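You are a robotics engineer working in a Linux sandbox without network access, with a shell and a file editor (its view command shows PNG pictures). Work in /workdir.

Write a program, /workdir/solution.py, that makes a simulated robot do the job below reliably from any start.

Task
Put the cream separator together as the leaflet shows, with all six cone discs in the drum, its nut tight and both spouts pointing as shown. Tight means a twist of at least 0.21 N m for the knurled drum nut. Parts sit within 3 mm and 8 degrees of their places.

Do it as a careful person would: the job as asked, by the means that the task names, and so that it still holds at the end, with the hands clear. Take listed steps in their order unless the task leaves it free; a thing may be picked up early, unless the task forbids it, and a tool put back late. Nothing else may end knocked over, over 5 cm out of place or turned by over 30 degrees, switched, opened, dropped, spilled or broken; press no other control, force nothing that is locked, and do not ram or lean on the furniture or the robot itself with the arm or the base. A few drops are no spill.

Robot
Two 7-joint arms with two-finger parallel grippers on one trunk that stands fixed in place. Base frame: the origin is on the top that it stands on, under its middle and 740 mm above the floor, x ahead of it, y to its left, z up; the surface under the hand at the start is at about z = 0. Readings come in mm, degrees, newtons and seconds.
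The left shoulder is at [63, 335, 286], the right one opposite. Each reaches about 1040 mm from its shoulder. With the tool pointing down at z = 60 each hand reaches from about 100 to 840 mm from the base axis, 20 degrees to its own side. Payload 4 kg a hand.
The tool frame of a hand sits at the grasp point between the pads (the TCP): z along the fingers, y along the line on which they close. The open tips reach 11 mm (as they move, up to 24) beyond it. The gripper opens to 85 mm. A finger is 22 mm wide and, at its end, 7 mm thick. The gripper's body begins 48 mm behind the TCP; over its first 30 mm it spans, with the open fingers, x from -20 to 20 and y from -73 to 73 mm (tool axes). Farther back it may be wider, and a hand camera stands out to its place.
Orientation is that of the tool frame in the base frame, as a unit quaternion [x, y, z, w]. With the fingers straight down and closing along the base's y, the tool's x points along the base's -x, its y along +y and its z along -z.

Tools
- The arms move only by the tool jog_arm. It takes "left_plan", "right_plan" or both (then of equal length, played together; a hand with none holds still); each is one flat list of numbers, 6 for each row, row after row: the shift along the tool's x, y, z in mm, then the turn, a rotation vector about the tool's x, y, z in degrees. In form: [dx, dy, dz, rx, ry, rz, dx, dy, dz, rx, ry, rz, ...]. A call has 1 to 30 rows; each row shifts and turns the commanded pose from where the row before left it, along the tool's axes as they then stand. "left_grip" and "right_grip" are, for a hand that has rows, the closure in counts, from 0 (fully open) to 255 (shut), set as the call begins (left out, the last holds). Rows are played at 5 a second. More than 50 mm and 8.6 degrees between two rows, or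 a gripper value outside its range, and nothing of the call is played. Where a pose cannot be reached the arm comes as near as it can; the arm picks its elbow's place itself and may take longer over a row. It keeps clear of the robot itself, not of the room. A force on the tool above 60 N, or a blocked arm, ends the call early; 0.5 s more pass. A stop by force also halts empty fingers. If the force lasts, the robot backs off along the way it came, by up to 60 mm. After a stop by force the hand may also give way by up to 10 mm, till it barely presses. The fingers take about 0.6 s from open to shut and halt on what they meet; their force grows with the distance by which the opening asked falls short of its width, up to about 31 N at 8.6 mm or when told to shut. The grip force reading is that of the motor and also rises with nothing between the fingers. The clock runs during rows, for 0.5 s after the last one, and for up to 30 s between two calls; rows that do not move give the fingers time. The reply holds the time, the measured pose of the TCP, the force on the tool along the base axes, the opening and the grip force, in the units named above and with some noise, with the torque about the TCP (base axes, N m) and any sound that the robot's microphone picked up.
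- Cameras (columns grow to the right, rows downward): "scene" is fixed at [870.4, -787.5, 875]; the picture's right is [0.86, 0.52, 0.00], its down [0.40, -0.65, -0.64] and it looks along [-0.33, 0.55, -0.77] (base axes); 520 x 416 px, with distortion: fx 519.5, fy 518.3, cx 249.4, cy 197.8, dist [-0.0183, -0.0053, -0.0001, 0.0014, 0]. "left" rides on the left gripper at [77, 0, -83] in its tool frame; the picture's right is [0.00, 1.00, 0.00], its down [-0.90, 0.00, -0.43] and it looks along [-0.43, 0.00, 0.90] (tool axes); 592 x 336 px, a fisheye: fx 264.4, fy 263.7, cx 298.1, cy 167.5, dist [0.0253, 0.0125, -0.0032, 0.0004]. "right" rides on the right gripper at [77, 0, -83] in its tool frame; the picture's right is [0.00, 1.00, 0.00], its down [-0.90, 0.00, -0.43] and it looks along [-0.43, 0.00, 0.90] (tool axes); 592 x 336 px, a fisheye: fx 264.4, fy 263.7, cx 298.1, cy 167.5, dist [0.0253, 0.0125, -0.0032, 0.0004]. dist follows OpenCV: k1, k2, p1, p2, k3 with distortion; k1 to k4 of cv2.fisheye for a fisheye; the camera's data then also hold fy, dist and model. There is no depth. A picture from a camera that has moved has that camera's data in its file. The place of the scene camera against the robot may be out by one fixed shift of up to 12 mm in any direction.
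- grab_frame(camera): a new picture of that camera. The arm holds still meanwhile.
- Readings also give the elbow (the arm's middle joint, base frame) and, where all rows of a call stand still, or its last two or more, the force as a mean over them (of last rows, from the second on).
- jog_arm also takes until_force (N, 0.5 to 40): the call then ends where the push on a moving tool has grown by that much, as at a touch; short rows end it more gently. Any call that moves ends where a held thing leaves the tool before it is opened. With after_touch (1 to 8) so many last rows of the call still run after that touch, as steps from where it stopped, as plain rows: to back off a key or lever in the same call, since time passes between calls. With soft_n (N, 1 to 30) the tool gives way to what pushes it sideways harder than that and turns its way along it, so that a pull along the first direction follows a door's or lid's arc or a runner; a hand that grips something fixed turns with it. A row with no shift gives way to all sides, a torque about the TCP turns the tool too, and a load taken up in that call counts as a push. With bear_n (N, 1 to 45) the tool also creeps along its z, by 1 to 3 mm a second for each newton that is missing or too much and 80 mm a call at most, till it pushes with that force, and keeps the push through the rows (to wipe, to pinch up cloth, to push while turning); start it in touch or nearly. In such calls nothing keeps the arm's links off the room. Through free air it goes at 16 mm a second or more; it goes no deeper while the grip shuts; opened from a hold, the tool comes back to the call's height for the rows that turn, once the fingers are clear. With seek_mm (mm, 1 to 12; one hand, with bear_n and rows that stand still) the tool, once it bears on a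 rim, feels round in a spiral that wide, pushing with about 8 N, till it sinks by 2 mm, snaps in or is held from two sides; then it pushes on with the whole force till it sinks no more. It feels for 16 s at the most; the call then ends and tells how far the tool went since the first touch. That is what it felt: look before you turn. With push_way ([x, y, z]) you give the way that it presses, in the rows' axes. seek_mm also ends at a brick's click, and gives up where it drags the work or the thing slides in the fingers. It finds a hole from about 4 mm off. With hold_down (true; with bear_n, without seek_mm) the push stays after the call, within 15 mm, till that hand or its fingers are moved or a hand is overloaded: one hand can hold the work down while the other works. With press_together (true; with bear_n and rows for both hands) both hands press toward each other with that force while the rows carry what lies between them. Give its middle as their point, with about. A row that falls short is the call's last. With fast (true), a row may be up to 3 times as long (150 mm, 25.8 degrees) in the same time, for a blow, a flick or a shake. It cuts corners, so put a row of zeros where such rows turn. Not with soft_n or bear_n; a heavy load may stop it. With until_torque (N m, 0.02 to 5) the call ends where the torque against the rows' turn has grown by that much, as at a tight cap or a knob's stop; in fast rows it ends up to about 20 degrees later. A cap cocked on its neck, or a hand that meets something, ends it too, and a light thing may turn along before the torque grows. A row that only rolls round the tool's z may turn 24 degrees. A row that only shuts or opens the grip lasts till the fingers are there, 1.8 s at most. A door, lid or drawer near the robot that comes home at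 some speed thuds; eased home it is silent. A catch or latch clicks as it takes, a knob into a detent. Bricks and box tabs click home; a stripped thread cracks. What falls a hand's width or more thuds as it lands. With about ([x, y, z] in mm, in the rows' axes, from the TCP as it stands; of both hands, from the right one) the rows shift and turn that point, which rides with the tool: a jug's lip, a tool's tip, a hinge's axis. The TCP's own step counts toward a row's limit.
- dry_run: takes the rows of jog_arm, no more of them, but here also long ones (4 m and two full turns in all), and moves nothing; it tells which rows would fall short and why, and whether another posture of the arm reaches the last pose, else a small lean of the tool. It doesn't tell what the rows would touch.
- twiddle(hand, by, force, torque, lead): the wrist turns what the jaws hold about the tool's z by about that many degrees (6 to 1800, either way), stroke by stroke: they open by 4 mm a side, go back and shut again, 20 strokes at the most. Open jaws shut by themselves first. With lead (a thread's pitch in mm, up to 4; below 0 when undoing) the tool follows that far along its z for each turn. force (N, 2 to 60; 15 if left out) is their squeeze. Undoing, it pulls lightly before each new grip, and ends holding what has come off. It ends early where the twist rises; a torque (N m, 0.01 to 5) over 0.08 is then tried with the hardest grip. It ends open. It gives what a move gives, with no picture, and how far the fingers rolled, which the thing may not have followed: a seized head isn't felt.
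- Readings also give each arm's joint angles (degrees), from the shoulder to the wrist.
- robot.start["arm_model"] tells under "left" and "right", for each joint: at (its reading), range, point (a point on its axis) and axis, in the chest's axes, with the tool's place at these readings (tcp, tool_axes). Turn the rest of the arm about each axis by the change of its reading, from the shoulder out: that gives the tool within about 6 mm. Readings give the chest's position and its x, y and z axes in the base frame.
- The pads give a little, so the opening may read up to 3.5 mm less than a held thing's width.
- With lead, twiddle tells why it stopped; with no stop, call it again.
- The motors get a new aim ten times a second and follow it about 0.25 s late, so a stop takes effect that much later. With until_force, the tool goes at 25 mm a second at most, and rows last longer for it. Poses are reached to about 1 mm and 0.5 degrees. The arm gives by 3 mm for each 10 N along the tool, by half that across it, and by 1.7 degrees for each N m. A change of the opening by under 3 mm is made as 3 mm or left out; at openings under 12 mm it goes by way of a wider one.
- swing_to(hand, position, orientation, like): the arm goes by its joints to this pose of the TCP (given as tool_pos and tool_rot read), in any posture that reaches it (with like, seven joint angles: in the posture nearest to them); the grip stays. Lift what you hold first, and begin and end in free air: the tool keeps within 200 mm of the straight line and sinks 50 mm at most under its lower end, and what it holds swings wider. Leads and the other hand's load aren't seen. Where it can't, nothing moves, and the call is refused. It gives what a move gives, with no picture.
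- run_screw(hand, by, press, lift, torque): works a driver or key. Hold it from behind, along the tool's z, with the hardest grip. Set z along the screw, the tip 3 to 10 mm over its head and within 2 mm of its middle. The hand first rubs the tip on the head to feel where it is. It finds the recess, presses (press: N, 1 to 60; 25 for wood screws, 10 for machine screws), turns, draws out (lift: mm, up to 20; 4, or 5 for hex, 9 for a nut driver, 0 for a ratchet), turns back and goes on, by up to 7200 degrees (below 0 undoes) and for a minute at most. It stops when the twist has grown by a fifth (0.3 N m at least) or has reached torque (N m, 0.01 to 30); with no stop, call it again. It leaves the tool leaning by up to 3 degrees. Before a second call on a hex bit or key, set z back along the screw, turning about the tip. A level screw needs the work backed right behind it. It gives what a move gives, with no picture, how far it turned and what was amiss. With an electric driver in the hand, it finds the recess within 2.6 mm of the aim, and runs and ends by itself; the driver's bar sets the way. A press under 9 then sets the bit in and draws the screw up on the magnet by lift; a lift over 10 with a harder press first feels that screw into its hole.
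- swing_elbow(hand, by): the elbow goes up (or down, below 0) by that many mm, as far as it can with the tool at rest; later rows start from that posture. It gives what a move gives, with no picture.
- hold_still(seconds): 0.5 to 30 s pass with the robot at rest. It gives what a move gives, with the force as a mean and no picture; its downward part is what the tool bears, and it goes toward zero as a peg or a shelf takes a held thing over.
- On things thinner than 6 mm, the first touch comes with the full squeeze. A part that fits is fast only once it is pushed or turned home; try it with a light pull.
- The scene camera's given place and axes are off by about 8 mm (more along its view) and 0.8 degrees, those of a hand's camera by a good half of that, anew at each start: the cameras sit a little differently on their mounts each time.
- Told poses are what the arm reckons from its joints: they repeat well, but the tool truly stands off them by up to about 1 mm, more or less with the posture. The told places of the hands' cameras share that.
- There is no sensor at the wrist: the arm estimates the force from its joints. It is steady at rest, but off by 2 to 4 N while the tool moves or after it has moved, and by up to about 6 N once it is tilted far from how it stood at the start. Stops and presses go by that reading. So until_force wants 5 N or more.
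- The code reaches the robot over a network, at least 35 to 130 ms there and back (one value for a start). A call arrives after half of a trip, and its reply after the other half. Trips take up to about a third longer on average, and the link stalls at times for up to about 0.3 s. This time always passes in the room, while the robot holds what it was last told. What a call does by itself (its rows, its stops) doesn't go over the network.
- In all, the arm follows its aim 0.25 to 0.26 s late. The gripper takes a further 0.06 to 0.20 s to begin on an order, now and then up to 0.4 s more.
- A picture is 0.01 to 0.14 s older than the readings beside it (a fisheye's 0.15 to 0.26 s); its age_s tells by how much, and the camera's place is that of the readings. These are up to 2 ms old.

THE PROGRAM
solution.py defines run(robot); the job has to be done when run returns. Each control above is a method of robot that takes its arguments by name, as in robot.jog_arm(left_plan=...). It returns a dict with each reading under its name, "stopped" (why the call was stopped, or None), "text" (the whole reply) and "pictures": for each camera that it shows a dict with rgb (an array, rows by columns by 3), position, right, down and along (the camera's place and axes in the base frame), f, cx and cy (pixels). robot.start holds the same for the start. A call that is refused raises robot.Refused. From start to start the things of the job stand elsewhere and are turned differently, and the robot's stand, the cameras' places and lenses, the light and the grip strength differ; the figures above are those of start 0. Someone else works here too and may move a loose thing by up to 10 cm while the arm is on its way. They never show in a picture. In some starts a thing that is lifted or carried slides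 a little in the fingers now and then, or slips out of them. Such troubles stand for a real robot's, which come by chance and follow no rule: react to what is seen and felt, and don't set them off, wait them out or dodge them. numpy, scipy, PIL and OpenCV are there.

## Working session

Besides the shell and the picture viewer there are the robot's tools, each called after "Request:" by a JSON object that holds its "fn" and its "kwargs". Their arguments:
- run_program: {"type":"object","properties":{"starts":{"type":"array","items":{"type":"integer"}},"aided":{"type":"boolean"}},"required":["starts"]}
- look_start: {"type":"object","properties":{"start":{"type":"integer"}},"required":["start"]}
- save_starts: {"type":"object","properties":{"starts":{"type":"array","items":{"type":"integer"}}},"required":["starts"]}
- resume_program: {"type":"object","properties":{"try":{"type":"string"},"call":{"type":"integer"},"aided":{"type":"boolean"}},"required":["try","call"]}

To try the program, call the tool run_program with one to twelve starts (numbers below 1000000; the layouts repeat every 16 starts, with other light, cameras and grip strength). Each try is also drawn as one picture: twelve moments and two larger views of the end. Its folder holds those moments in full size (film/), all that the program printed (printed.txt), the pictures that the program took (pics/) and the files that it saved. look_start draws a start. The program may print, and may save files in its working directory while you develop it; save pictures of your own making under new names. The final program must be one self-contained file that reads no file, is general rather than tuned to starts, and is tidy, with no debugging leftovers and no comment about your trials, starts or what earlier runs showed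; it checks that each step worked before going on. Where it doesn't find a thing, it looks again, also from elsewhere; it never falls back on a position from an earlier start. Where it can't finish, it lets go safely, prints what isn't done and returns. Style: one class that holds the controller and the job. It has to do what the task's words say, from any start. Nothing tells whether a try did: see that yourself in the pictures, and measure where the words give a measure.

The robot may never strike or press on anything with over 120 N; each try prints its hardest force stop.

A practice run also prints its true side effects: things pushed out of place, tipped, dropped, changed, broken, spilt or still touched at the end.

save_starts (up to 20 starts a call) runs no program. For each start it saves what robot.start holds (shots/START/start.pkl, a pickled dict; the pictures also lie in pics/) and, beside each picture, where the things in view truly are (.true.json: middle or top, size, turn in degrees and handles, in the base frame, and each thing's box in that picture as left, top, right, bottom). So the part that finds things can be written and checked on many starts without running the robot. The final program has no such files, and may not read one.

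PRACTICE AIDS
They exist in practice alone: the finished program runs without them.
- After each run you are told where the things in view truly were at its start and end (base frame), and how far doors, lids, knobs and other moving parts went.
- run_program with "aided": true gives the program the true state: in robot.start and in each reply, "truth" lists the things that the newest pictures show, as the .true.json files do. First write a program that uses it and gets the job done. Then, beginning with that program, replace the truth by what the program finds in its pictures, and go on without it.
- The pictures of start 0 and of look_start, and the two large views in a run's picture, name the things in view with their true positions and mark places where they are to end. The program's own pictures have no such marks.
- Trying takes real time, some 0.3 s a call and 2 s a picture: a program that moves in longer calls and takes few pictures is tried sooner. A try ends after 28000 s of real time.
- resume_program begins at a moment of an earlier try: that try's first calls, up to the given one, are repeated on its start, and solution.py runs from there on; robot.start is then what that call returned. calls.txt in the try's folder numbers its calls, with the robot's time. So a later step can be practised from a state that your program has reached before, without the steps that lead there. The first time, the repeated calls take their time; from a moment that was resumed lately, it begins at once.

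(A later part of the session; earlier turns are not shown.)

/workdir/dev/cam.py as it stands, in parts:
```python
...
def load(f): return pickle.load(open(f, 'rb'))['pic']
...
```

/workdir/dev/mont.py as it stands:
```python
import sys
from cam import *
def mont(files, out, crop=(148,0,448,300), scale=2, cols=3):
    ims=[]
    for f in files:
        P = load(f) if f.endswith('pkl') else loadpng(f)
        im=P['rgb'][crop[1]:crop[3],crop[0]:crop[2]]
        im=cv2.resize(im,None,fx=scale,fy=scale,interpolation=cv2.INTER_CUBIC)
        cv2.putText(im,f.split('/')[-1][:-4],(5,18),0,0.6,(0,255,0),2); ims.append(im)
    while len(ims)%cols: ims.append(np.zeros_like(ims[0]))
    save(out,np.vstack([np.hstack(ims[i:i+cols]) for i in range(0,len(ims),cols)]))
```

Request:
{"fn": "run_program", "kwargs": {"starts": [0,1,2,3,5,6,7,9,11,12,13,15], "aided": true}}

```text
start 0: the program ran to its end; ended at 56 s after 23 calls; force stops 0; side effects: none; picture: runs/007_start0/film.png
truly, at the start (base frame, mm): separator stand middle [526.0, -179.0, 62.0], turned 91.0 degrees; crank middle [452.0, 44.0, 21.0], turned 87.0 degrees; drum bottom middle [411.0, -549.0, 42.0], turned 146.0 degrees; sealing ring middle [500.0, -405.0, 24.0], turned 91.0 degrees; cone disc middle [661.0, -488.0, 29.0], turned 91.0 degrees; cone disc middle [660.0, -403.0, 29.0], turned 91.0 degrees; cone disc middle [659.0, -318.0, 29.0], turned 91.0 degrees; cone disc middle [581.0, -489.0, 29.0], turned 91.0 degrees; cone disc middle [580.0, -404.0, 29.0], turned 91.0 degrees; cone disc middle [579.0, -319.0, 29.0], turned 91.0 degrees; drum hood middle [676.0, -172.0, 25.0], turned 36.0 degrees; skim milk spout middle [662.0, 62.0, 44.0], turned 37.0 degrees; cream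 spout middle [558.0, 73.0, 31.0], turned 137.0 degrees; float chamber middle [665.0, 268.0, 31.0], turned 156.0 degrees; float middle [494.0, -491.0, 24.0], turned 74.0 degrees; milk tank middle [460.0, 302.0, 51.0], turned -130.0 degrees
truly, at the end (base frame, mm): separator stand middle [526.0, -179.0, 62.0], turned 91.0 degrees; crank middle [452.0, 44.0, 21.0], turned 87.0 degrees; drum bottom middle [411.0, -549.0, 42.0], turned 146.0 degrees; sealing ring middle [500.0, -405.0, 24.0], turned 91.0 degrees; cone disc middle [661.0, -488.0, 29.0], turned 91.0 degrees; cone disc middle [660.0, -403.0, 29.0], turned 91.0 degrees; cone disc middle [659.0, -318.0, 29.0], turned 91.0 degrees; cone disc middle [581.0, -489.0, 29.0], turned 91.0 degrees; cone disc middle [580.0, -404.0, 29.0], turned 91.0 degrees; cone disc middle [579.0, -319.0, 29.0], turned 91.0 degrees; drum hood middle [676.0, -172.0, 25.0], turned 36.0 degrees; skim milk spout middle [662.0, 62.0, 44.0], turned 37.0 degrees; cream spout middle [558.0, 73.0, 31.0], turned 137.0 degrees; float chamber middle [665.0, 268.0, 31.0], turned 156.0 degrees; float middle [494.0, -491.0, 24.0], turned 74.0 degrees; milk tank middle [460.0, 302.0, 51.0], turned -130.0 degrees

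start 1: the program ran to its end; ended at 55 s after 23 calls; force stops 0; side effects: none; picture: runs/007_start1/film.png
truly, at the start (base frame, mm): separator stand middle [550.0, -74.0, 62.0], turned 89.0 degrees; crank middle [422.0, 150.0, 21.0], turned 90.0 degrees; drum bottom middle [558.0, -480.0, 42.0], turned -127.0 degrees; sealing ring middle [523.0, -315.0, 24.0], turned 90.0 degrees; cone disc middle [683.0, -401.0, 29.0], turned 90.0 degrees; cone disc middle [683.0, -316.0, 29.0], turned 90.0 degrees; cone disc middle [684.0, -231.0, 29.0], turned 90.0 degrees; cone disc middle [603.0, -400.0, 29.0], turned 90.0 degrees; cone disc middle [603.0, -315.0, 29.0], turned 90.0 degrees; cone disc middle [604.0, -230.0, 29.0], turned 90.0 degrees; drum hood middle [696.0, -22.0, 25.0], turned 45.0 degrees; skim milk spout middle [631.0, 178.0, 44.0], turned 40.0 degrees; cream spout middle [526.0, 184.0, 31.0], turned 140.0 degrees; float chamber middle [601.0, 351.0, 31.0], turned -105.0 degrees; float middle [415.0, -364.0, 24.0], turned -144.0 degrees; milk tank middle [367.0, 368.0, 50.0], turned 2.0 degrees
truly, at the end (base frame, mm): separator stand middle [550.0, -74.0, 62.0], turned 89.0 degrees; crank middle [422.0, 150.0, 21.0], turned 90.0 degrees; drum bottom middle [558.0, -480.0, 42.0], turned -127.0 degrees; sealing ring middle [523.0, -315.0, 24.0], turned 90.0 degrees; cone disc middle [683.0, -401.0, 29.0], turned 90.0 degrees; cone disc middle [683.0, -316.0, 29.0], turned 90.0 degrees; cone disc middle [684.0, -231.0, 29.0], turned 90.0 degrees; cone disc middle [603.0, -400.0, 29.0], turned 90.0 degrees; cone disc middle [603.0, -315.0, 29.0], turned 90.0 degrees; cone disc middle [604.0, -230.0, 29.0], turned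 90.0 degrees; drum hood middle [696.0, -22.0, 25.0], turned 45.0 degrees; skim milk spout middle [631.0, 178.0, 44.0], turned 40.0 degrees; cream spout middle [526.0, 184.0, 31.0], turned 140.0 degrees; float chamber middle [601.0, 351.0, 31.0], turned -105.0 degrees; float middle [415.0, -364.0, 24.0], turned -144.0 degrees; milk tank middle [367.0, 368.0, 50.0], turned 2.0 degrees
r_cal1 t 27.9 pos [528.3, -95.9, 194.7] F [-0.5, -0.1, 0.3] T [0.01, 0.03, -0.17] open 85.1 0.0 q [168, -57, 99, 81, 56, 86, -39] elb -117
r_cal2 t 32.4 pos [527.3, -96.7, 194.8] F [-0.4, 0.2, 0.9] T [0.01, 0.04, -0.14] open 85.1 0.1 q [168, -68, 82, 82, 70, 100, 72] elb -192

start 2: the program ran to its end; ended at 55 s after 23 calls; force stops 0; side effects: none; picture: runs/007_start2/film.png
truly, at the start (base frame, mm): separator stand middle [520.0, -175.0, 62.0], turned 90.0 degrees; crank middle [421.0, 56.0, 21.0], turned 80.0 degrees; drum bottom middle [496.0, -570.0, 44.0], turned -130.0 degrees; sealing ring middle [505.0, -420.0, 24.0], turned 90.0 degrees; cone disc middle [665.0, -505.0, 29.0], turned 90.0 degrees; cone disc middle [665.0, -420.0, 29.0], turned 90.0 degrees; cone disc middle [665.0, -335.0, 29.0], turned 90.0 degrees; cone disc middle [585.0, -505.0, 29.0], turned 90.0 degrees; cone disc middle [585.0, -420.0, 29.0], turned 90.0 degrees; cone disc middle [585.0, -335.0, 29.0], turned 90.0 degrees; drum hood middle [422.0, -446.0, 35.0], turned 23.0 degrees; skim milk spout middle [632.0, 48.0, 44.0], turned 30.0 degrees; cream spout middle [529.0, 72.0, 31.0], turned 130.0 degrees; float chamber middle [700.0, 283.0, 27.0], turned 91.0 degrees; float middle [588.0, -604.0, 14.0], turned 74.0 degrees; milk tank middle [483.0, 271.0, 53.0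], turned 172.0 degrees
truly, at the end (base frame, mm): separator stand middle [520.0, -175.0, 62.0], turned 90.0 degrees; crank middle [421.0, 56.0, 21.0], turned 80.0 degrees; drum bottom middle [496.0, -570.0, 44.0], turned -130.0 degrees; sealing ring middle [505.0, -420.0, 24.0], turned 90.0 degrees; cone disc middle [665.0, -505.0, 29.0], turned 90.0 degrees; cone disc middle [665.0, -420.0, 29.0], turned 90.0 degrees; cone disc middle [665.0, -335.0, 29.0], turned 90.0 degrees; cone disc middle [585.0, -505.0, 29.0], turned 90.0 degrees; cone disc middle [585.0, -420.0, 29.0], turned 90.0 degrees; cone disc middle [585.0, -335.0, 29.0], turned 90.0 degrees; drum hood middle [422.0, -446.0, 35.0], turned 23.0 degrees; skim milk spout middle [632.0, 48.0, 44.0], turned 30.0 degrees; cream spout middle [529.0, 72.0, 31.0], turned 130.0 degrees; float chamber middle [700.0, 283.0, 27.0], turned 91.0 degrees; float middle [588.0, -604.0, 14.0], turned 74.0 degrees; milk tank middle [483.0, 271.0, 53.0], turned 172.0 degrees

start 3: the program ran to its end; ended at 56 s after 23 calls; force stops 0; side effects: none; picture: runs/007_start3/film.png
truly, at the start (base frame, mm): separator stand middle [511.0, -180.0, 62.0], turned 89.0 degrees; crank middle [442.0, 52.0, 21.0], turned 101.0 degrees; drum bottom middle [668.0, -244.0, 42.0], turned -31.0 degrees; sealing ring middle [520.0, -403.0, 24.0], turned 88.0 degrees; cone disc middle [677.0, -494.0, 29.0], turned 88.0 degrees; cone disc middle [680.0, -409.0, 29.0], turned 88.0 degrees; cone disc middle [683.0, -324.0, 29.0], turned 88.0 degrees; cone disc middle [597.0, -491.0, 29.0], turned 88.0 degrees; cone disc middle [600.0, -406.0, 29.0], turned 88.0 degrees; cone disc middle [603.0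, -321.0, 29.0], turned 88.0 degrees; drum hood middle [523.0, -318.0, 35.0], turned 88.0 degrees; skim milk spout middle [643.0, 118.0, 44.0], turned 51.0 degrees; cream spout middle [538.0, 104.0, 31.0], turned 151.0 degrees; float chamber middle [606.0, 360.0, 27.0], turned 111.0 degrees; float middle [523.0, -599.0, 14.0], turned 124.0 degrees; milk tank middle [430.0, 218.0, 53.0], turned 101.0 degrees
truly, at the end (base frame, mm): separator stand middle [511.0, -180.0, 62.0], turned 89.0 degrees; crank middle [442.0, 52.0, 21.0], turned 101.0 degrees; drum bottom middle [668.0, -244.0, 42.0], turned -31.0 degrees; sealing ring middle [520.0, -403.0, 24.0], turned 88.0 degrees; cone disc middle [677.0, -494.0, 29.0], turned 88.0 degrees; cone disc middle [680.0, -409.0, 29.0], turned 88.0 degrees; cone disc middle [683.0, -324.0, 29.0], turned 88.0 degrees; cone disc middle [597.0, -491.0, 29.0], turned 88.0 degrees; cone disc middle [600.0, -406.0, 29.0], turned 88.0 degrees; cone disc middle [603.0, -321.0, 29.0], turned 88.0 degrees; drum hood middle [523.0, -318.0, 35.0], turned 88.0 degrees; skim milk spout middle [643.0, 118.0, 44.0], turned 51.0 degrees; cream spout middle [538.0, 104.0, 31.0], turned 151.0 degrees; float chamber middle [606.0, 360.0, 27.0], turned 111.0 degrees; float middle [523.0, -599.0, 14.0], turned 124.0 degrees; milk tank middle [430.0, 218.0, 53.0], turned 101.0 degrees

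start 5: the program ran to its end; ended at 54 s after 23 calls; force stops 0; side effects: none; picture: runs/007_start5/film.png
truly, at the start (base frame, mm): separator stand middle [509.0, -79.0, 62.0], turned 93.0 degrees; crank middle [431.0, 138.0, 21.0], turned 92.0 degrees; drum bottom middle [401.0, -429.0, 52.0], turned 8.0 degrees; sealing ring middle [505.0, -320.0, 24.0], turned 90.0 degrees; cone disc middle [665.0, -405.0, 29.0], turned 90.0 degrees; cone disc middle [665.0, -320.0, 29.0], turned 90.0 degrees; cone disc middle [665.0, -235.0, 29.0], turned 90.0 degrees; cone disc middle [585.0, -405.0, 29.0], turned 90.0 degrees; cone disc middle [585.0, -320.0, 29.0], turned 90.0 degrees; cone disc middle [585.0, -235.0, 29.0], turned 90.0 degrees; drum hood middle [691.0, -108.0, 25.0], turned 127.0 degrees; skim milk spout middle [638.0, 174.0, 44.0], turned 42.0 degrees; cream spout middle [533.0, 175.0, 31.0], turned 142.0 degrees; float chamber middle [632.0, 433.0, 26.0], turned 9.0 degrees; float middle [498.0, -436.0, 24.0], turned 54.0 degrees; milk tank middle [491.0, 398.0, 51.0], turned 5.0 degrees
truly, at the end (base frame, mm): separator stand middle [509.0, -79.0, 62.0], turned 93.0 degrees; crank middle [431.0, 138.0, 21.0], turned 92.0 degrees; drum bottom middle [401.0, -429.0, 52.0], turned 8.0 degrees; sealing ring middle [505.0, -320.0, 24.0], turned 90.0 degrees; cone disc middle [665.0, -405.0, 29.0], turned 90.0 degrees; cone disc middle [665.0, -320.0, 29.0], turned 90.0 degrees; cone disc middle [665.0, -235.0, 29.0], turned 90.0 degrees; cone disc middle [585.0, -405.0, 29.0], turned 90.0 degrees; cone disc middle [585.0, -320.0, 29.0], turned 90.0 degrees; cone disc middle [585.0, -235.0, 29.0], turned 90.0 degrees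; drum hood middle [691.0, -108.0, 25.0], turned 127.0 degrees; skim milk spout middle [638.0, 174.0, 44.0], turned 42.0 degrees; cream spout middle [533.0, 175.0, 31.0], turned 142.0 degrees; float chamber middle [632.0, 433.0, 26.0], turned 9.0 degrees; float middle [498.0, -436.0, 24.0], turned 54.0 degrees; milk tank middle [491.0, 398.0, 51.0], turned 5.0 degrees

start 6: the program ran to its end; ended at 55 s after 23 calls; force stops 0; side effects: none; picture: runs/007_start6/film.png
truly, at the start (base frame, mm): separator stand middle [523.0, -171.0, 62.0], turned 81.0 degrees; crank middle [425.0, 33.0, 21.0], turned 92.0 degrees; drum bottom middle [484.0, -522.0, 52.0], turned -19.0 degrees; sealing ring middle [508.0, -421.0, 24.0], turned 91.0 degrees; cone disc middle [670.0, -502.0, 29.0], turned 91.0 degrees; cone disc middle [668.0, -417.0, 29.0], turned 91.0 degrees; cone disc middle [666.0, -332.0, 29.0], turned 91.0 degrees; cone disc middle [590.0, -504.0, 29.0], turned 91.0 degrees; cone disc middle [588.0, -419.0, 29.0], turned 91.0 degrees; cone disc middle [586.0, -334.0, 29.0], turned 91.0 degrees; drum hood middle [561.0, -638.0, 25.0], turned 35.0 degrees; skim milk spout middle [632.0, 70.0, 44.0], turned 42.0 degrees; cream spout middle [527.0, 71.0, 31.0], turned 142.0 degrees; float chamber middle [647.0, 316.0, 27.0], turned 11.0 degrees; float middle [388.0, -141.0, 14.0], turned 142.0 degrees; milk tank middle [396.0, 271.0, 53.0], turned -57.0 degrees
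truly, at the end (base frame, mm): separator stand middle [523.0, -171.0, 62.0], turned 81.0 degrees; crank middle [425.0, 33.0, 21.0], turned 92.0 degrees; drum bottom middle [484.0, -522.0, 52.0], turned -19.0 degrees; sealing ring middle [508.0, -421.0, 24.0], turned 91.0 degrees; cone disc middle [670.0, -502.0, 29.0], turned 91.0 degrees; cone disc middle [668.0, -417.0, 29.0], turned 91.0 degrees; cone disc middle [666.0, -332.0, 29.0], turned 91.0 degrees; cone disc middle [590.0, -504.0, 29.0], turned 91.0 degrees; cone disc middle [588.0, -419.0, 29.0], turned 91.0 degrees; cone disc middle [586.0, -334.0, 29.0], turned 91.0 degrees; drum hood middle [561.0, -638.0, 25.0], turned 35.0 degrees; skim milk spout middle [632.0, 70.0, 44.0], turned 42.0 degrees; cream spout middle [527.0, 71.0, 31.0], turned 142.0 degrees; float chamber middle [647.0, 316.0, 27.0], turned 11.0 degrees; float middle [388.0, -141.0, 14.0], turned 142.0 degrees; milk tank middle [396.0, 271.0, 53.0], turned -57.0 degrees

start 7: the program ran to its end; ended at 55 s after 23 calls; force stops 0; side effects: none; picture: runs/007_start7/film.png
truly, at the start (base frame, mm): separator stand middle [520.0, -76.0, 62.0], turned 104.0 degrees; crank middle [442.0, 171.0, 21.0], turned 88.0 degrees; drum bottom middle [569.0, -479.0, 42.0], turned 50.0 degrees; sealing ring middle [507.0, -311.0, 24.0], turned 87.0 degrees; cone disc middle [662.0, -406.0, 29.0], turned 87.0 degrees; cone disc middle [667.0, -321.0, 29.0], turned 87.0 degrees; cone disc middle [672.0, -236.0, 29.0], turned 87.0 degrees; cone disc middle [582.0, -401.0, 29.0], turned 87.0 degrees; cone disc middle [587.0, -316.0, 29.0], turned 87.0 degrees; cone disc middle [592.0, -231.0, 29.0], turned 87.0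 degrees; drum hood middle [356.0, 37.0, 25.0], turned 137.0 degrees; skim milk spout middle [652.0, 190.0, 44.0], turned 38.0 degrees; cream spout middle [547.0, 201.0, 31.0], turned 138.0 degrees; float chamber middle [654.0, 438.0, 27.0], turned 12.0 degrees; float middle [397.0, -291.0, 24.0], turned -55.0 degrees; milk tank middle [478.0, 401.0, 53.0], turned 86.0 degrees
truly, at the end (base frame, mm): separator stand middle [520.0, -76.0, 62.0], turned 104.0 degrees; crank middle [442.0, 171.0, 21.0], turned 88.0 degrees; drum bottom middle [569.0, -479.0, 42.0], turned 50.0 degrees; sealing ring middle [507.0, -311.0, 24.0], turned 87.0 degrees; cone disc middle [662.0, -406.0, 29.0], turned 87.0 degrees; cone disc middle [667.0, -321.0, 29.0], turned 87.0 degrees; cone disc middle [672.0, -236.0, 29.0], turned 87.0 degrees; cone disc middle [582.0, -401.0, 29.0], turned 87.0 degrees; cone disc middle [587.0, -316.0, 29.0], turned 87.0 degrees; cone disc middle [592.0, -231.0, 29.0], turned 87.0 degrees; drum hood middle [356.0, 37.0, 25.0], turned 137.0 degrees; skim milk spout middle [652.0, 190.0, 44.0], turned 38.0 degrees; cream spout middle [547.0, 201.0, 31.0], turned 138.0 degrees; float chamber middle [654.0, 438.0, 27.0], turned 12.0 degrees; float middle [397.0, -291.0, 24.0], turned -55.0 degrees; milk tank middle [478.0, 401.0, 53.0], turned 86.0 degrees
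r_cal1 t 27.9 pos [501.0, -99.2, 194.8] F [0.4, 1.0, 0.7] T [-0.24, -0.01, -0.14] open 85.3 0.1 q [167, -54, 99, 87, 54, 83, -41] elb -112
r_cal2 t 32.4 pos [500.8, -99.0, 194.9] F [0.3, -0.9, -0.2] T [0.29, 0.07, -0.18] open 85.3 0.1 q [167, -68, 81, 87, 68, 98, 69] elb -198

start 9: the program ran to its end; ended at 55 s after 23 calls; force stops 0; side effects: none; picture: runs/007_start9/film.png
truly, at the start (base frame, mm): separator stand middle [517.0, -174.0, 62.0], turned 95.0 degrees; crank middle [461.0, 61.0, 21.0], turned 89.0 degrees; drum bottom middle [497.0, -504.0, 52.0], turned 86.0 degrees; sealing ring middle [503.0, -420.0, 24.0], turned 86.0 degrees; cone disc middle [657.0, -516.0, 29.0], turned 86.0 degrees; cone disc middle [663.0, -431.0, 29.0], turned 86.0 degrees; cone disc middle [668.0, -346.0, 29.0], turned 86.0 degrees; cone disc middle [577.0, -510.0, 29.0], turned 86.0 degrees; cone disc middle [583.0, -425.0, 29.0], turned 86.0 degrees; cone disc middle [589.0, -340.0, 29.0], turned 86.0 degrees; drum hood middle [509.0, -335.0, 35.0], turned 86.0 degrees; skim milk spout middle [670.0, 87.0, 44.0], turned 39.0 degrees; cream spout middle [566.0, 94.0, 31.0], turned 139.0 degrees; float chamber middle [707.0, 335.0, 27.0], turned 86.0 degrees; float middle [417.0, -527.0, 24.0], turned -154.0 degrees; milk tank middle [560.0, 333.0, 49.0], turned 172.0 degrees
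truly, at the end (base frame, mm): separator stand middle [517.0, -174.0, 62.0], turned 95.0 degrees; crank middle [461.0, 61.0, 21.0], turned 89.0 degrees; drum bottom middle [497.0, -504.0, 52.0], turned 86.0 degrees; sealing ring middle [503.0, -420.0, 24.0], turned 86.0 degrees; cone disc middle [657.0, -516.0, 29.0], turned 86.0 degrees; cone disc middle [663.0, -431.0, 29.0], turned 86.0 degrees; cone disc middle [668.0, -346.0, 29.0], turned 86.0 degrees; cone disc middle [577.0, -510.0, 29.0], turned 86.0 degrees; cone disc middle [583.0, -425.0, 29.0], turned 86.0 degrees; cone disc middle [589.0, -340.0, 29.0], turned 86.0 degrees; drum hood middle [509.0, -335.0, 35.0], turned 86.0 degrees; skim milk spout middle [670.0, 87.0, 44.0], turned 39.0 degrees; cream spout middle [566.0, 94.0, 31.0], turned 139.0 degrees; float chamber middle [707.0, 335.0, 27.0], turned 86.0 degrees; float middle [417.0, -527.0, 24.0], turned -154.0 degrees; milk tank middle [560.0, 333.0, 49.0], turned 172.0 degrees

start 11: the program ran to its end; ended at 54 s after 23 calls; force stops 0; side effects: none; picture: runs/007_start11/film.png
truly, at the start (base frame, mm): separator stand middle [520.0, -75.0, 62.0], turned 90.0 degrees; crank middle [453.0, 138.0, 21.0], turned 93.0 degrees; drum bottom middle [545.0, -500.0, 42.0], turned 56.0 degrees; sealing ring middle [505.0, -320.0, 24.0], turned 90.0 degrees; cone disc middle [665.0, -405.0, 29.0], turned 90.0 degrees; cone disc middle [665.0, -320.0, 29.0], turned 90.0 degrees; cone disc middle [665.0, -235.0, 29.0], turned 90.0 degrees; cone disc middle [585.0, -405.0, 29.0], turned 90.0 degrees; cone disc middle [585.0, -320.0, 29.0], turned 90.0 degrees; cone disc middle [585.0, -235.0, 29.0], turned 90.0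 degrees; drum hood middle [505.0, -235.0, 35.0], turned 90.0 degrees; skim milk spout middle [696.0, -83.0, 34.0], turned -133.0 degrees; cream spout middle [556.0, 177.0, 31.0], turned 143.0 degrees; float chamber middle [712.0, 273.0, 31.0], turned -62.0 degrees; float middle [429.0, -481.0, 14.0], turned 57.0 degrees; milk tank middle [509.0, 418.0, 48.0], turned 122.0 degrees
truly, at the end (base frame, mm): separator stand middle [520.0, -75.0, 62.0], turned 90.0 degrees; crank middle [453.0, 138.0, 21.0], turned 93.0 degrees; drum bottom middle [545.0, -500.0, 42.0], turned 56.0 degrees; sealing ring middle [505.0, -320.0, 24.0], turned 90.0 degrees; cone disc middle [665.0, -405.0, 29.0], turned 90.0 degrees; cone disc middle [665.0, -320.0, 29.0], turned 90.0 degrees; cone disc middle [665.0, -235.0, 29.0], turned 90.0 degrees; cone disc middle [585.0, -405.0, 29.0], turned 90.0 degrees; cone disc middle [585.0, -320.0, 29.0], turned 90.0 degrees; cone disc middle [585.0, -235.0, 29.0], turned 90.0 degrees; drum hood middle [505.0, -235.0, 35.0], turned 90.0 degrees; skim milk spout middle [696.0, -83.0, 34.0], turned -133.0 degrees; cream spout middle [556.0, 177.0, 31.0], turned 143.0 degrees; float chamber middle [712.0, 273.0, 31.0], turned -62.0 degrees; float middle [429.0, -481.0, 14.0], turned 57.0 degrees; milk tank middle [509.0, 418.0, 48.0], turned 122.0 degrees
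r_cal1 t 27.3 pos [499.1, -97.9, 194.2] F [0.0, 0.6, -0.8] T [-0.14, -0.02, -0.11] open 85.2 0.1 q [167, -54, 99, 87, 54, 83, -41] elb -114
r_cal2 t 31.8 pos [497.3, -97.8, 195.2] F [0.0, 1.1, -0.3] T [-0.17, -0.02, -0.05] open 85.2 0.1 q [167, -68, 81, 87, 68, 99, 69] elb -199

start 12: the program ran to its end; ended at 45 s after 23 calls; force stops 0; side effects: none; picture: runs/007_start12/film.png
truly, at the start (base frame, mm): separator stand middle [529.0, 26.0, 62.0], turned 86.0 degrees; crank middle [430.0, 251.0, 21.0], turned 90.0 degrees; drum bottom middle [574.0, -398.0, 42.0], turned -52.0 degrees; sealing ring middle [505.0, -220.0, 24.0], turned 90.0 degrees; cone disc middle [665.0, -305.0, 29.0], turned 90.0 degrees; cone disc middle [665.0, -220.0, 29.0], turned 90.0 degrees; cone disc middle [665.0, -135.0, 29.0], turned 90.0 degrees; cone disc middle [585.0, -305.0, 29.0], turned 90.0 degrees; cone disc middle [585.0, -220.0, 29.0], turned 90.0 degrees; cone disc middle [585.0, -135.0, 29.0], turned 90.0 degrees; drum hood middle [364.0, 94.0, 25.0], turned 24.0 degrees; skim milk spout middle [639.0, 279.0, 44.0], turned 40.0 degrees; cream spout middle [534.0, 285.0, 31.0], turned 140.0 degrees; float chamber middle [680.0, 492.0, 28.0], turned -143.0 degrees; float middle [455.0, -382.0, 14.0], turned 14.0 degrees; milk tank middle [477.0, 480.0, 53.0], turned 8.0 degrees
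truly, at the end (base frame, mm): separator stand middle [529.0, 26.0, 62.0], turned 86.0 degrees; crank middle [430.0, 251.0, 21.0], turned 90.0 degrees; drum bottom middle [574.0, -398.0, 42.0], turned -52.0 degrees; sealing ring middle [505.0, -220.0, 24.0], turned 90.0 degrees; cone disc middle [665.0, -305.0, 29.0], turned 90.0 degrees; cone disc middle [665.0, -220.0, 29.0], turned 90.0 degrees; cone disc middle [665.0, -135.0, 29.0], turned 90.0 degrees; cone disc middle [585.0, -305.0, 29.0], turned 90.0 degrees; cone disc middle [585.0, -220.0, 29.0], turned 90.0 degrees; cone disc middle [585.0, -135.0, 29.0], turned 90.0 degrees; drum hood middle [364.0, 94.0, 25.0], turned 24.0 degrees; skim milk spout middle [639.0, 279.0, 44.0], turned 40.0 degrees; cream spout middle [534.0, 285.0, 31.0], turned 140.0 degrees; float chamber middle [680.0, 492.0, 28.0], turned -143.0 degrees; float middle [455.0, -382.0, 14.0], turned 14.0 degrees; milk tank middle [477.0, 480.0, 53.0], turned 8.0 degrees
   ! right hand out of reach, approached as far as the arm can: row 10 (row 10: joint 1 at its end (1 is at the shoulder); short by 11.0 mm and 3.0 degrees)
r_cal0 t 21.9 pos [526.7, -52.0, 217.9] F [-0.4, -1.0, 0.6] T [0.2, -0.07, 0.12] open 85.2 0.1 q [175, -62, 91, 74, 62, 96, -135] elb -138
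   ! right hand out of reach, approached as far as the arm can: row 3 (row 3: joint 1 at its end (1 is at the shoulder); short by 6.0 mm and 8.0 degrees)
r_cal1 t 23.1 pos [524.3, -48.6, 216.1] F [0.1, -0.1, -0.8] T [0.16, -0.01, 0.01] open 85.2 0.1 q [175, -60, 94, 75, 60, 93, -127] elb -129
   ! right hand out of reach, approached as far as the arm can: row 4 (row 4: joint 1 at its end (1 is at the shoulder); short by 3.0 mm and 8.0 degrees)
r_cal2 t 24.5 pos [523.2, -47.0, 214.8] F [1.6, 0.8, -1.6] T [-0.01, 0.17, 0.0] open 85.2 0.1 q [175, -62, 90, 75, 63, 95, -113] elb -145

start 13: the program ran to its end; ended at 36 s after 23 calls; force stops 0; side effects: none; picture: runs/007_start13/film.png
truly, at the start (base frame, mm): separator stand middle [520.0, -175.0, 62.0], turned 90.0 degrees; crank middle [434.0, 34.0, 21.0], turned 92.0 degrees; drum bottom middle [512.0, -603.0, 42.0], turned -6.0 degrees; sealing ring middle [503.0, -447.0, 24.0], turned 96.0 degrees; cone disc middle [671.0, -515.0, 29.0], turned 96.0 degrees; cone disc middle [662.0, -430.0, 29.0], turned 96.0 degrees; cone disc middle [654.0, -346.0, 29.0], turned 96.0 degrees; cone disc middle [592.0, -523.0, 29.0], turned 96.0 degrees; cone disc middle [583.0, -439.0, 29.0], turned 96.0 degrees; cone disc middle [574.0, -354.0, 29.0], turned 96.0 degrees; drum hood middle [686.0, -139.0, 25.0], turned -30.0 degrees; skim milk spout middle [642.0, 68.0, 44.0], turned 42.0 degrees; cream spout middle [537.0, 71.0, 31.0], turned 142.0 degrees; float chamber middle [683.0, 230.0, 31.0], turned 77.0 degrees; float middle [649.0, -255.0, 14.0], turned -116.0 degrees; milk tank middle [383.0, 280.0, 49.0], turned -129.0 degrees
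truly, at the end (base frame, mm): separator stand middle [520.0, -175.0, 62.0], turned 90.0 degrees; crank middle [434.0, 34.0, 21.0], turned 92.0 degrees; drum bottom middle [512.0, -603.0, 42.0], turned -6.0 degrees; sealing ring middle [503.0, -447.0, 24.0], turned 96.0 degrees; cone disc middle [671.0, -515.0, 29.0], turned 96.0 degrees; cone disc middle [662.0, -430.0, 29.0], turned 96.0 degrees; cone disc middle [654.0, -346.0, 29.0], turned 96.0 degrees; cone disc middle [592.0, -523.0, 29.0], turned 96.0 degrees; cone disc middle [583.0, -439.0, 29.0], turned 96.0 degrees; cone disc middle [574.0, -354.0, 29.0], turned 96.0 degrees; drum hood middle [686.0, -139.0, 25.0], turned -30.0 degrees; skim milk spout middle [642.0, 68.0, 44.0], turned 42.0 degrees; cream spout middle [537.0, 71.0, 31.0], turned 142.0 degrees; float chamber middle [683.0, 230.0, 31.0], turned 77.0 degrees; float middle [649.0, -255.0, 14.0], turned -116.0 degrees; milk tank middle [383.0, 280.0, 49.0], turned -129.0 degrees
ees)
r_over0 t 12.8 pos [441.3, -420.0, 299.3] F [-1.5, -0.4, 0.6] T [0.08, -0.13, -0.06] open 85.3 0.0 q [123, -66, 57, 95, 60, 117, 175] elb -238
   ! right hand out of reach, approached as far as the arm can: row 2 (row 2: joint 6, 7 at its end (1 is at the shoulder); short by 13.0 mm and 7.0 degrees)
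r_over1 t 13.9 pos [440.7, -418.0, 299.3] F [-0.7, 0.2, 0.2] T [-0.03, 0.05, -0.03] open 85.3 0.1 q [123, -66, 56, 95, 59, 117, 175] elb -238
   ! right hand out of reach, approached as far as the arm can: row 7 (row 7: joint 6, 7 at its end (1 is at the shoulder); short by 21.0 mm and 3.0 degrees)
r_cal0 t 16.7 pos [491.2, -212.3, 203.8] F [0.9, 0.4, 0.6] T [-0.03, 0.11, 0.17] open 85.3 0.0 q [156, -80, 60, 96, 75, 117, 175] elb -307
   ! right hand out of reach, approached as far as the arm can: row 2 (row 2: joint 6, 7 at its end (1 is at the shoulder); short by 2.0 mm and 7.0 degrees)
r_cal1 t 18.5 pos [490.1, -211.4, 203.0] F [0.7, 0.1, 1.2] T [0.0, 0.13, 0.14] open 85.3 0.0 q [157, -80, 60, 97, 75, 117, 175] elb -307
   ! right hand out of reach, approached as far as the arm can: row 2 (row 2: joint 6, 7 at its end (1 is at the shoulder); short by 1.0 mm and 8.0 degrees)
r_cal2 t 19.6 pos [489.5, -211.3, 203.7] F [1.1, 1.1, 1.6] T [-0.21, 0.18, 0.1] open 85.3 0.0 q [157, -80, 60, 97, 75, 117, 175] elb -307
   ! right hand out of reach, approached as far as the arm can: row 2 (row 2: joint 6, 7 at its end (1 is at the shoulder); short by 19.0 mm and 8.0 degrees)
   ! left hand out of reach, approached as far as the arm can: row 21 (row 21: the arm would meet the other arm; short by 18.0 mm and 5.0 degrees)
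l_cal0 t 25.4 pos [497.5, -120.9, 202.6] F [4.1, 2.4, 0.8] T [-0.45, 0.47, 0.37] open 85.3 0.1 q [46, 48, 1, 50, -2, 80, 111] elb 3
   ! left hand out of reach, approached as far as the arm can: row 4 (row 4: the arm would meet the other arm; short by 3.0 mm and 8.0 degrees) | the right upper arm leant on something, up to 12 N
l_cal1 t 29.9 pos [494.1, -129.2, 203.5] F [-1.3, 5.0, -0.6] T [-1.68, -0.88, -1.21] open 84.5 0.0 q [22, 67, -85, 53, 70, 96, 66] elb -121
   ! left hand out of reach, approached as far as the arm can: row 2 (row 2: the arm would meet the other arm; short by 1.0 mm and 8.0 degrees) | the right upper arm leant on something, up to 11 N
l_cal2 t 31.0 pos [494.1, -129.1, 203.5] F [-1.2, 5.1, -0.4] T [-1.71, -0.85, -1.2] open 84.5 0.0 q [22, 67, -85, 53, 70, 96, 66] elb -121
   ! the right upper arm leant on something, up to 13 N

start 15: the program ran to its end; ended at 56 s after 23 calls; force stops 0; side effects: none; picture: runs/007_start15/film.png
truly, at the start (base frame, mm): separator stand middle [530.0, -76.0, 62.0], turned 91.0 degrees; crank middle [441.0, 132.0, 21.0], turned 91.0 degrees; drum bottom middle [681.0, -448.0, 42.0], turned -178.0 degrees; sealing ring middle [509.0, -300.0, 24.0], turned 93.0 degrees; cone disc middle [673.0, -377.0, 29.0], turned 93.0 degrees; cone disc middle [669.0, -292.0, 29.0], turned 93.0 degrees; cone disc middle [665.0, -207.0, 29.0], turned 93.0 degrees; cone disc middle [593.0, -381.0, 29.0], turned 93.0 degrees; cone disc middle [589.0, -296.0, 29.0], turned 93.0 degrees; cone disc middle [585.0, -211.0, 29.0], turned 93.0 degrees; drum hood middle [505.0, -215.0, 35.0], turned 93.0 degrees; skim milk spout middle [650.0, 165.0, 44.0], turned 41.0 degrees; cream spout middle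 [545.0, 169.0, 31.0], turned 141.0 degrees; float chamber middle [650.0, 352.0, 31.0], turned 23.0 degrees; float middle [357.0, 18.0, 14.0], turned -101.0 degrees; milk tank middle [487.0, 412.0, 48.0], turned -103.0 degrees
truly, at the end (base frame, mm): separator stand middle [530.0, -76.0, 62.0], turned 91.0 degrees; crank middle [441.0, 132.0, 21.0], turned 91.0 degrees; drum bottom middle [681.0, -448.0, 42.0], turned -178.0 degrees; sealing ring middle [509.0, -300.0, 24.0], turned 93.0 degrees; cone disc middle [673.0, -377.0, 29.0], turned 93.0 degrees; cone disc middle [669.0, -292.0, 29.0], turned 93.0 degrees; cone disc middle [665.0, -207.0, 29.0], turned 93.0 degrees; cone disc middle [593.0, -381.0, 29.0], turned 93.0 degrees; cone disc middle [589.0, -296.0, 29.0], turned 93.0 degrees; cone disc middle [585.0, -211.0, 29.0], turned 93.0 degrees; drum hood middle [505.0, -215.0, 35.0], turned 93.0 degrees; skim milk spout middle [650.0, 165.0, 44.0], turned 41.0 degrees; cream spout middle [545.0, 169.0, 31.0], turned 141.0 degrees; float chamber middle [650.0, 352.0, 31.0], turned 23.0 degrees; float middle [357.0, 18.0, 14.0], turned -101.0 degrees; milk tank middle [487.0, 412.0, 48.0], turned -103.0 degrees
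r_cal1 t 28.2 pos [508.2, -98.8, 194.3] F [-0.9, 0.3, -0.7] T [-0.29, 0.16, -0.05] open 85.2 0.0 q [167, -55, 100, 85, 54, 84, -40] elb -112
r_cal2 t 32.7 pos [507.8, -99.2, 194.7] F [-1.6, -0.3, -0.2] T [-0.19, 0.08, 0.07] open 85.2 0.1 q [167, -68, 81, 86, 68, 99, 70] elb -195
```

```bash
ls /workdir/runs
```

```text
002_start0
003_start0
004_start4
005_start4
006_start4
007_start0
007_start1
007_start11
007_start12
007_start13
007_start15
007_start2
007_start3
007_start5
007_start6
007_start7
007_start9
```

```bash
cd /workdir/dev
python3 -c "
import pickle
for i in range(16):
    s=pickle.load(open(f'../shots/{i}/start.pkl','rb'))
    print(i,[int(x) for x in s['left_joint angles']],[int(x) for x in s['right_joint angles']],[int(x) for x in s['right_elbow']],s['right_tool_pos'],s['right_tool_rot'])
import glob
for f in sorted(glob.glob('../runs/007_start0/*.pkl')):
    d=pickle.load(open(f,'rb')); print(f[-11:],d['read'][d['hand']+'_joint angles'])
"
python3 -c "
from mont import *
mont([f'../runs/007_start{s}/{n}.pkl' for s in (0,2,6,11) for n in ('r_over1','r_over0','l_over1')],'../v/a.png',crop=(0,0,592,300),scale=1.08)"
```

```text
0 [28, 39, -11, 50, 6, 90, 142] [16, 11, 47, 94, -8, 78, -147] [142, -313, 698] [406.2, -473.7, 324.2] [0.001, 1.0, 0.0, 0.0]
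1 [28, 22, -7, 68, 2, 89, 144] [116, -30, 70, 99, 28, 90, 132] [161, -513, 650] [368.0, -275.7, 349.6] [0.001, 1.0, 0.0, 0.0]
2 [31, 32, -19, 52, 10, 96, 133] [32, 17, 66, 89, -16, 82, -145] [178, -265, 683] [438.6, -439.4, 334.4] [0.001, 1.0, 0.0, 0.0]
3 [40, 30, 0, 54, 0, 95, 139] [36, 12, 60, 89, -10, 85, -155] [140, -281, 696] [429.3, -403.1, 357.6] [0.0, 1.0, 0.0, 0.0]
4 [21, 39, -24, 55, 15, 87, 138] [21, 30, 56, 77, -24, 85, -146] [262, -258, 647] [529.8, -423.5, 309.4] [-0.001, 1.0, 0.0, 0.001]
5 [19, 35, -20, 55, 11, 90, 143] [35, 15, 62, 84, -13, 88, -152] [161, -270, 690] [442.8, -407.5, 370.2] [0.0, 1.0, -0.001, -0.001]
6 [34, 42, -5, 46, 3, 91, 142] [2, 17, 43, 76, -12, 90, -140] [191, -331, 684] [438.8, -527.4, 377.1] [0.0, 1.0, 0.0, 0.0]
7 [24, 24, -16, 62, 6, 94, 140] [121, -39, 82, 99, 39, 87, 136] [207, -547, 613] [433.2, -328.6, 293.4] [0.001, 1.0, 0.0, 0.0]
8 [40, 30, 0, 51, 0, 98, 139] [38, 10, 60, 90, -8, 84, -158] [128, -287, 699] [421.0, -396.6, 360.5] [0.0, 1.0, 0.0, 0.0]
9 [38, 29, 0, 53, 0, 97, 140] [21, 16, 56, 90, -13, 81, -144] [176, -293, 689] [431.6, -470.5, 328.4] [0.0, 1.0, 0.0, 0.0]
10 [29, 39, -8, 48, 5, 92, 143] [31, 17, 63, 80, -15, 91, -149] [178, -269, 685] [452.6, -422.7, 383.9] [-0.001, 1.0, 0.0, 0.001]
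11 [15, 35, -26, 59, 15, 88, 141] [117, -28, 72, 95, 27, 93, 134] [159, -498, 659] [373.2, -269.1, 369.8] [-0.001, 1.0, 0.0, 0.0]
12 [2, 21, -37, 83, 13, 79, 139] [124, -26, 79, 92, 26, 92, 134] [173, -474, 665] [389.3, -245.3, 371.0] [0.0, 1.0, 0.001, 0.001]
13 [46, 35, 3, 45, -2, 98, 136] [107, -43, 70, 105, 40, 91, 138] [155, -596, 597] [385.3, -383.1, 299.8] [0.0, 1.0, 0.0, 0.0]
14 [18, 51, -55, 47, 40, 95, 124] [111, -31, 65, 100, 28, 93, 132] [146, -528, 646] [354.7, -292.1, 359.7] [0.0, 1.0, 0.0, 0.0]
15 [12, 34, -28, 62, 15, 86, 142] [113, -32, 68, 103, 29, 89, 131] [157, -527, 644] [359.2, -286.9, 336.8] [-0.001, 1.0, 0.0, 0.0]
/l_cal0.pkl [44.9, 59.4, -12.0, 30.8, 10.1, 90.5, 117.2]
/l_cal1.pkl [49.2, 58.4, 4.9, 31.8, -4.2, 89.8, 2.0]
/l_cal2.pkl [54.2, 59.0, 24.5, 32.3, -20.6, 91.0, -113.0]
l_over0.pkl [32.7, 38.2, 25.6, 55.1, -15.8, 89.5, -11.7]
l_over1.pkl [8.2, 33.0, 29.9, 65.2, -15.4, 85.5, 18.7]
/r_cal0.pkl [35.8, 28.1, 28.8, 94.2, -15.0, 61.5, -105.4]
/r_cal1.pkl [15.8, 26.9, -1.0, 93.0, 0.6, 60.3, 0.2]
/r_cal2.pkl [-4.0, 30.3, -31.2, 92.7, 17.2, 61.6, 105.3]
r_over0.pkl [-16.2, 36.3, 7.8, 56.5, -4.6, 87.4, 22.8]
r_over1.pkl [13.0, 32.5, 4.7, 63.2, -2.5, 84.4, -8.8]
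```

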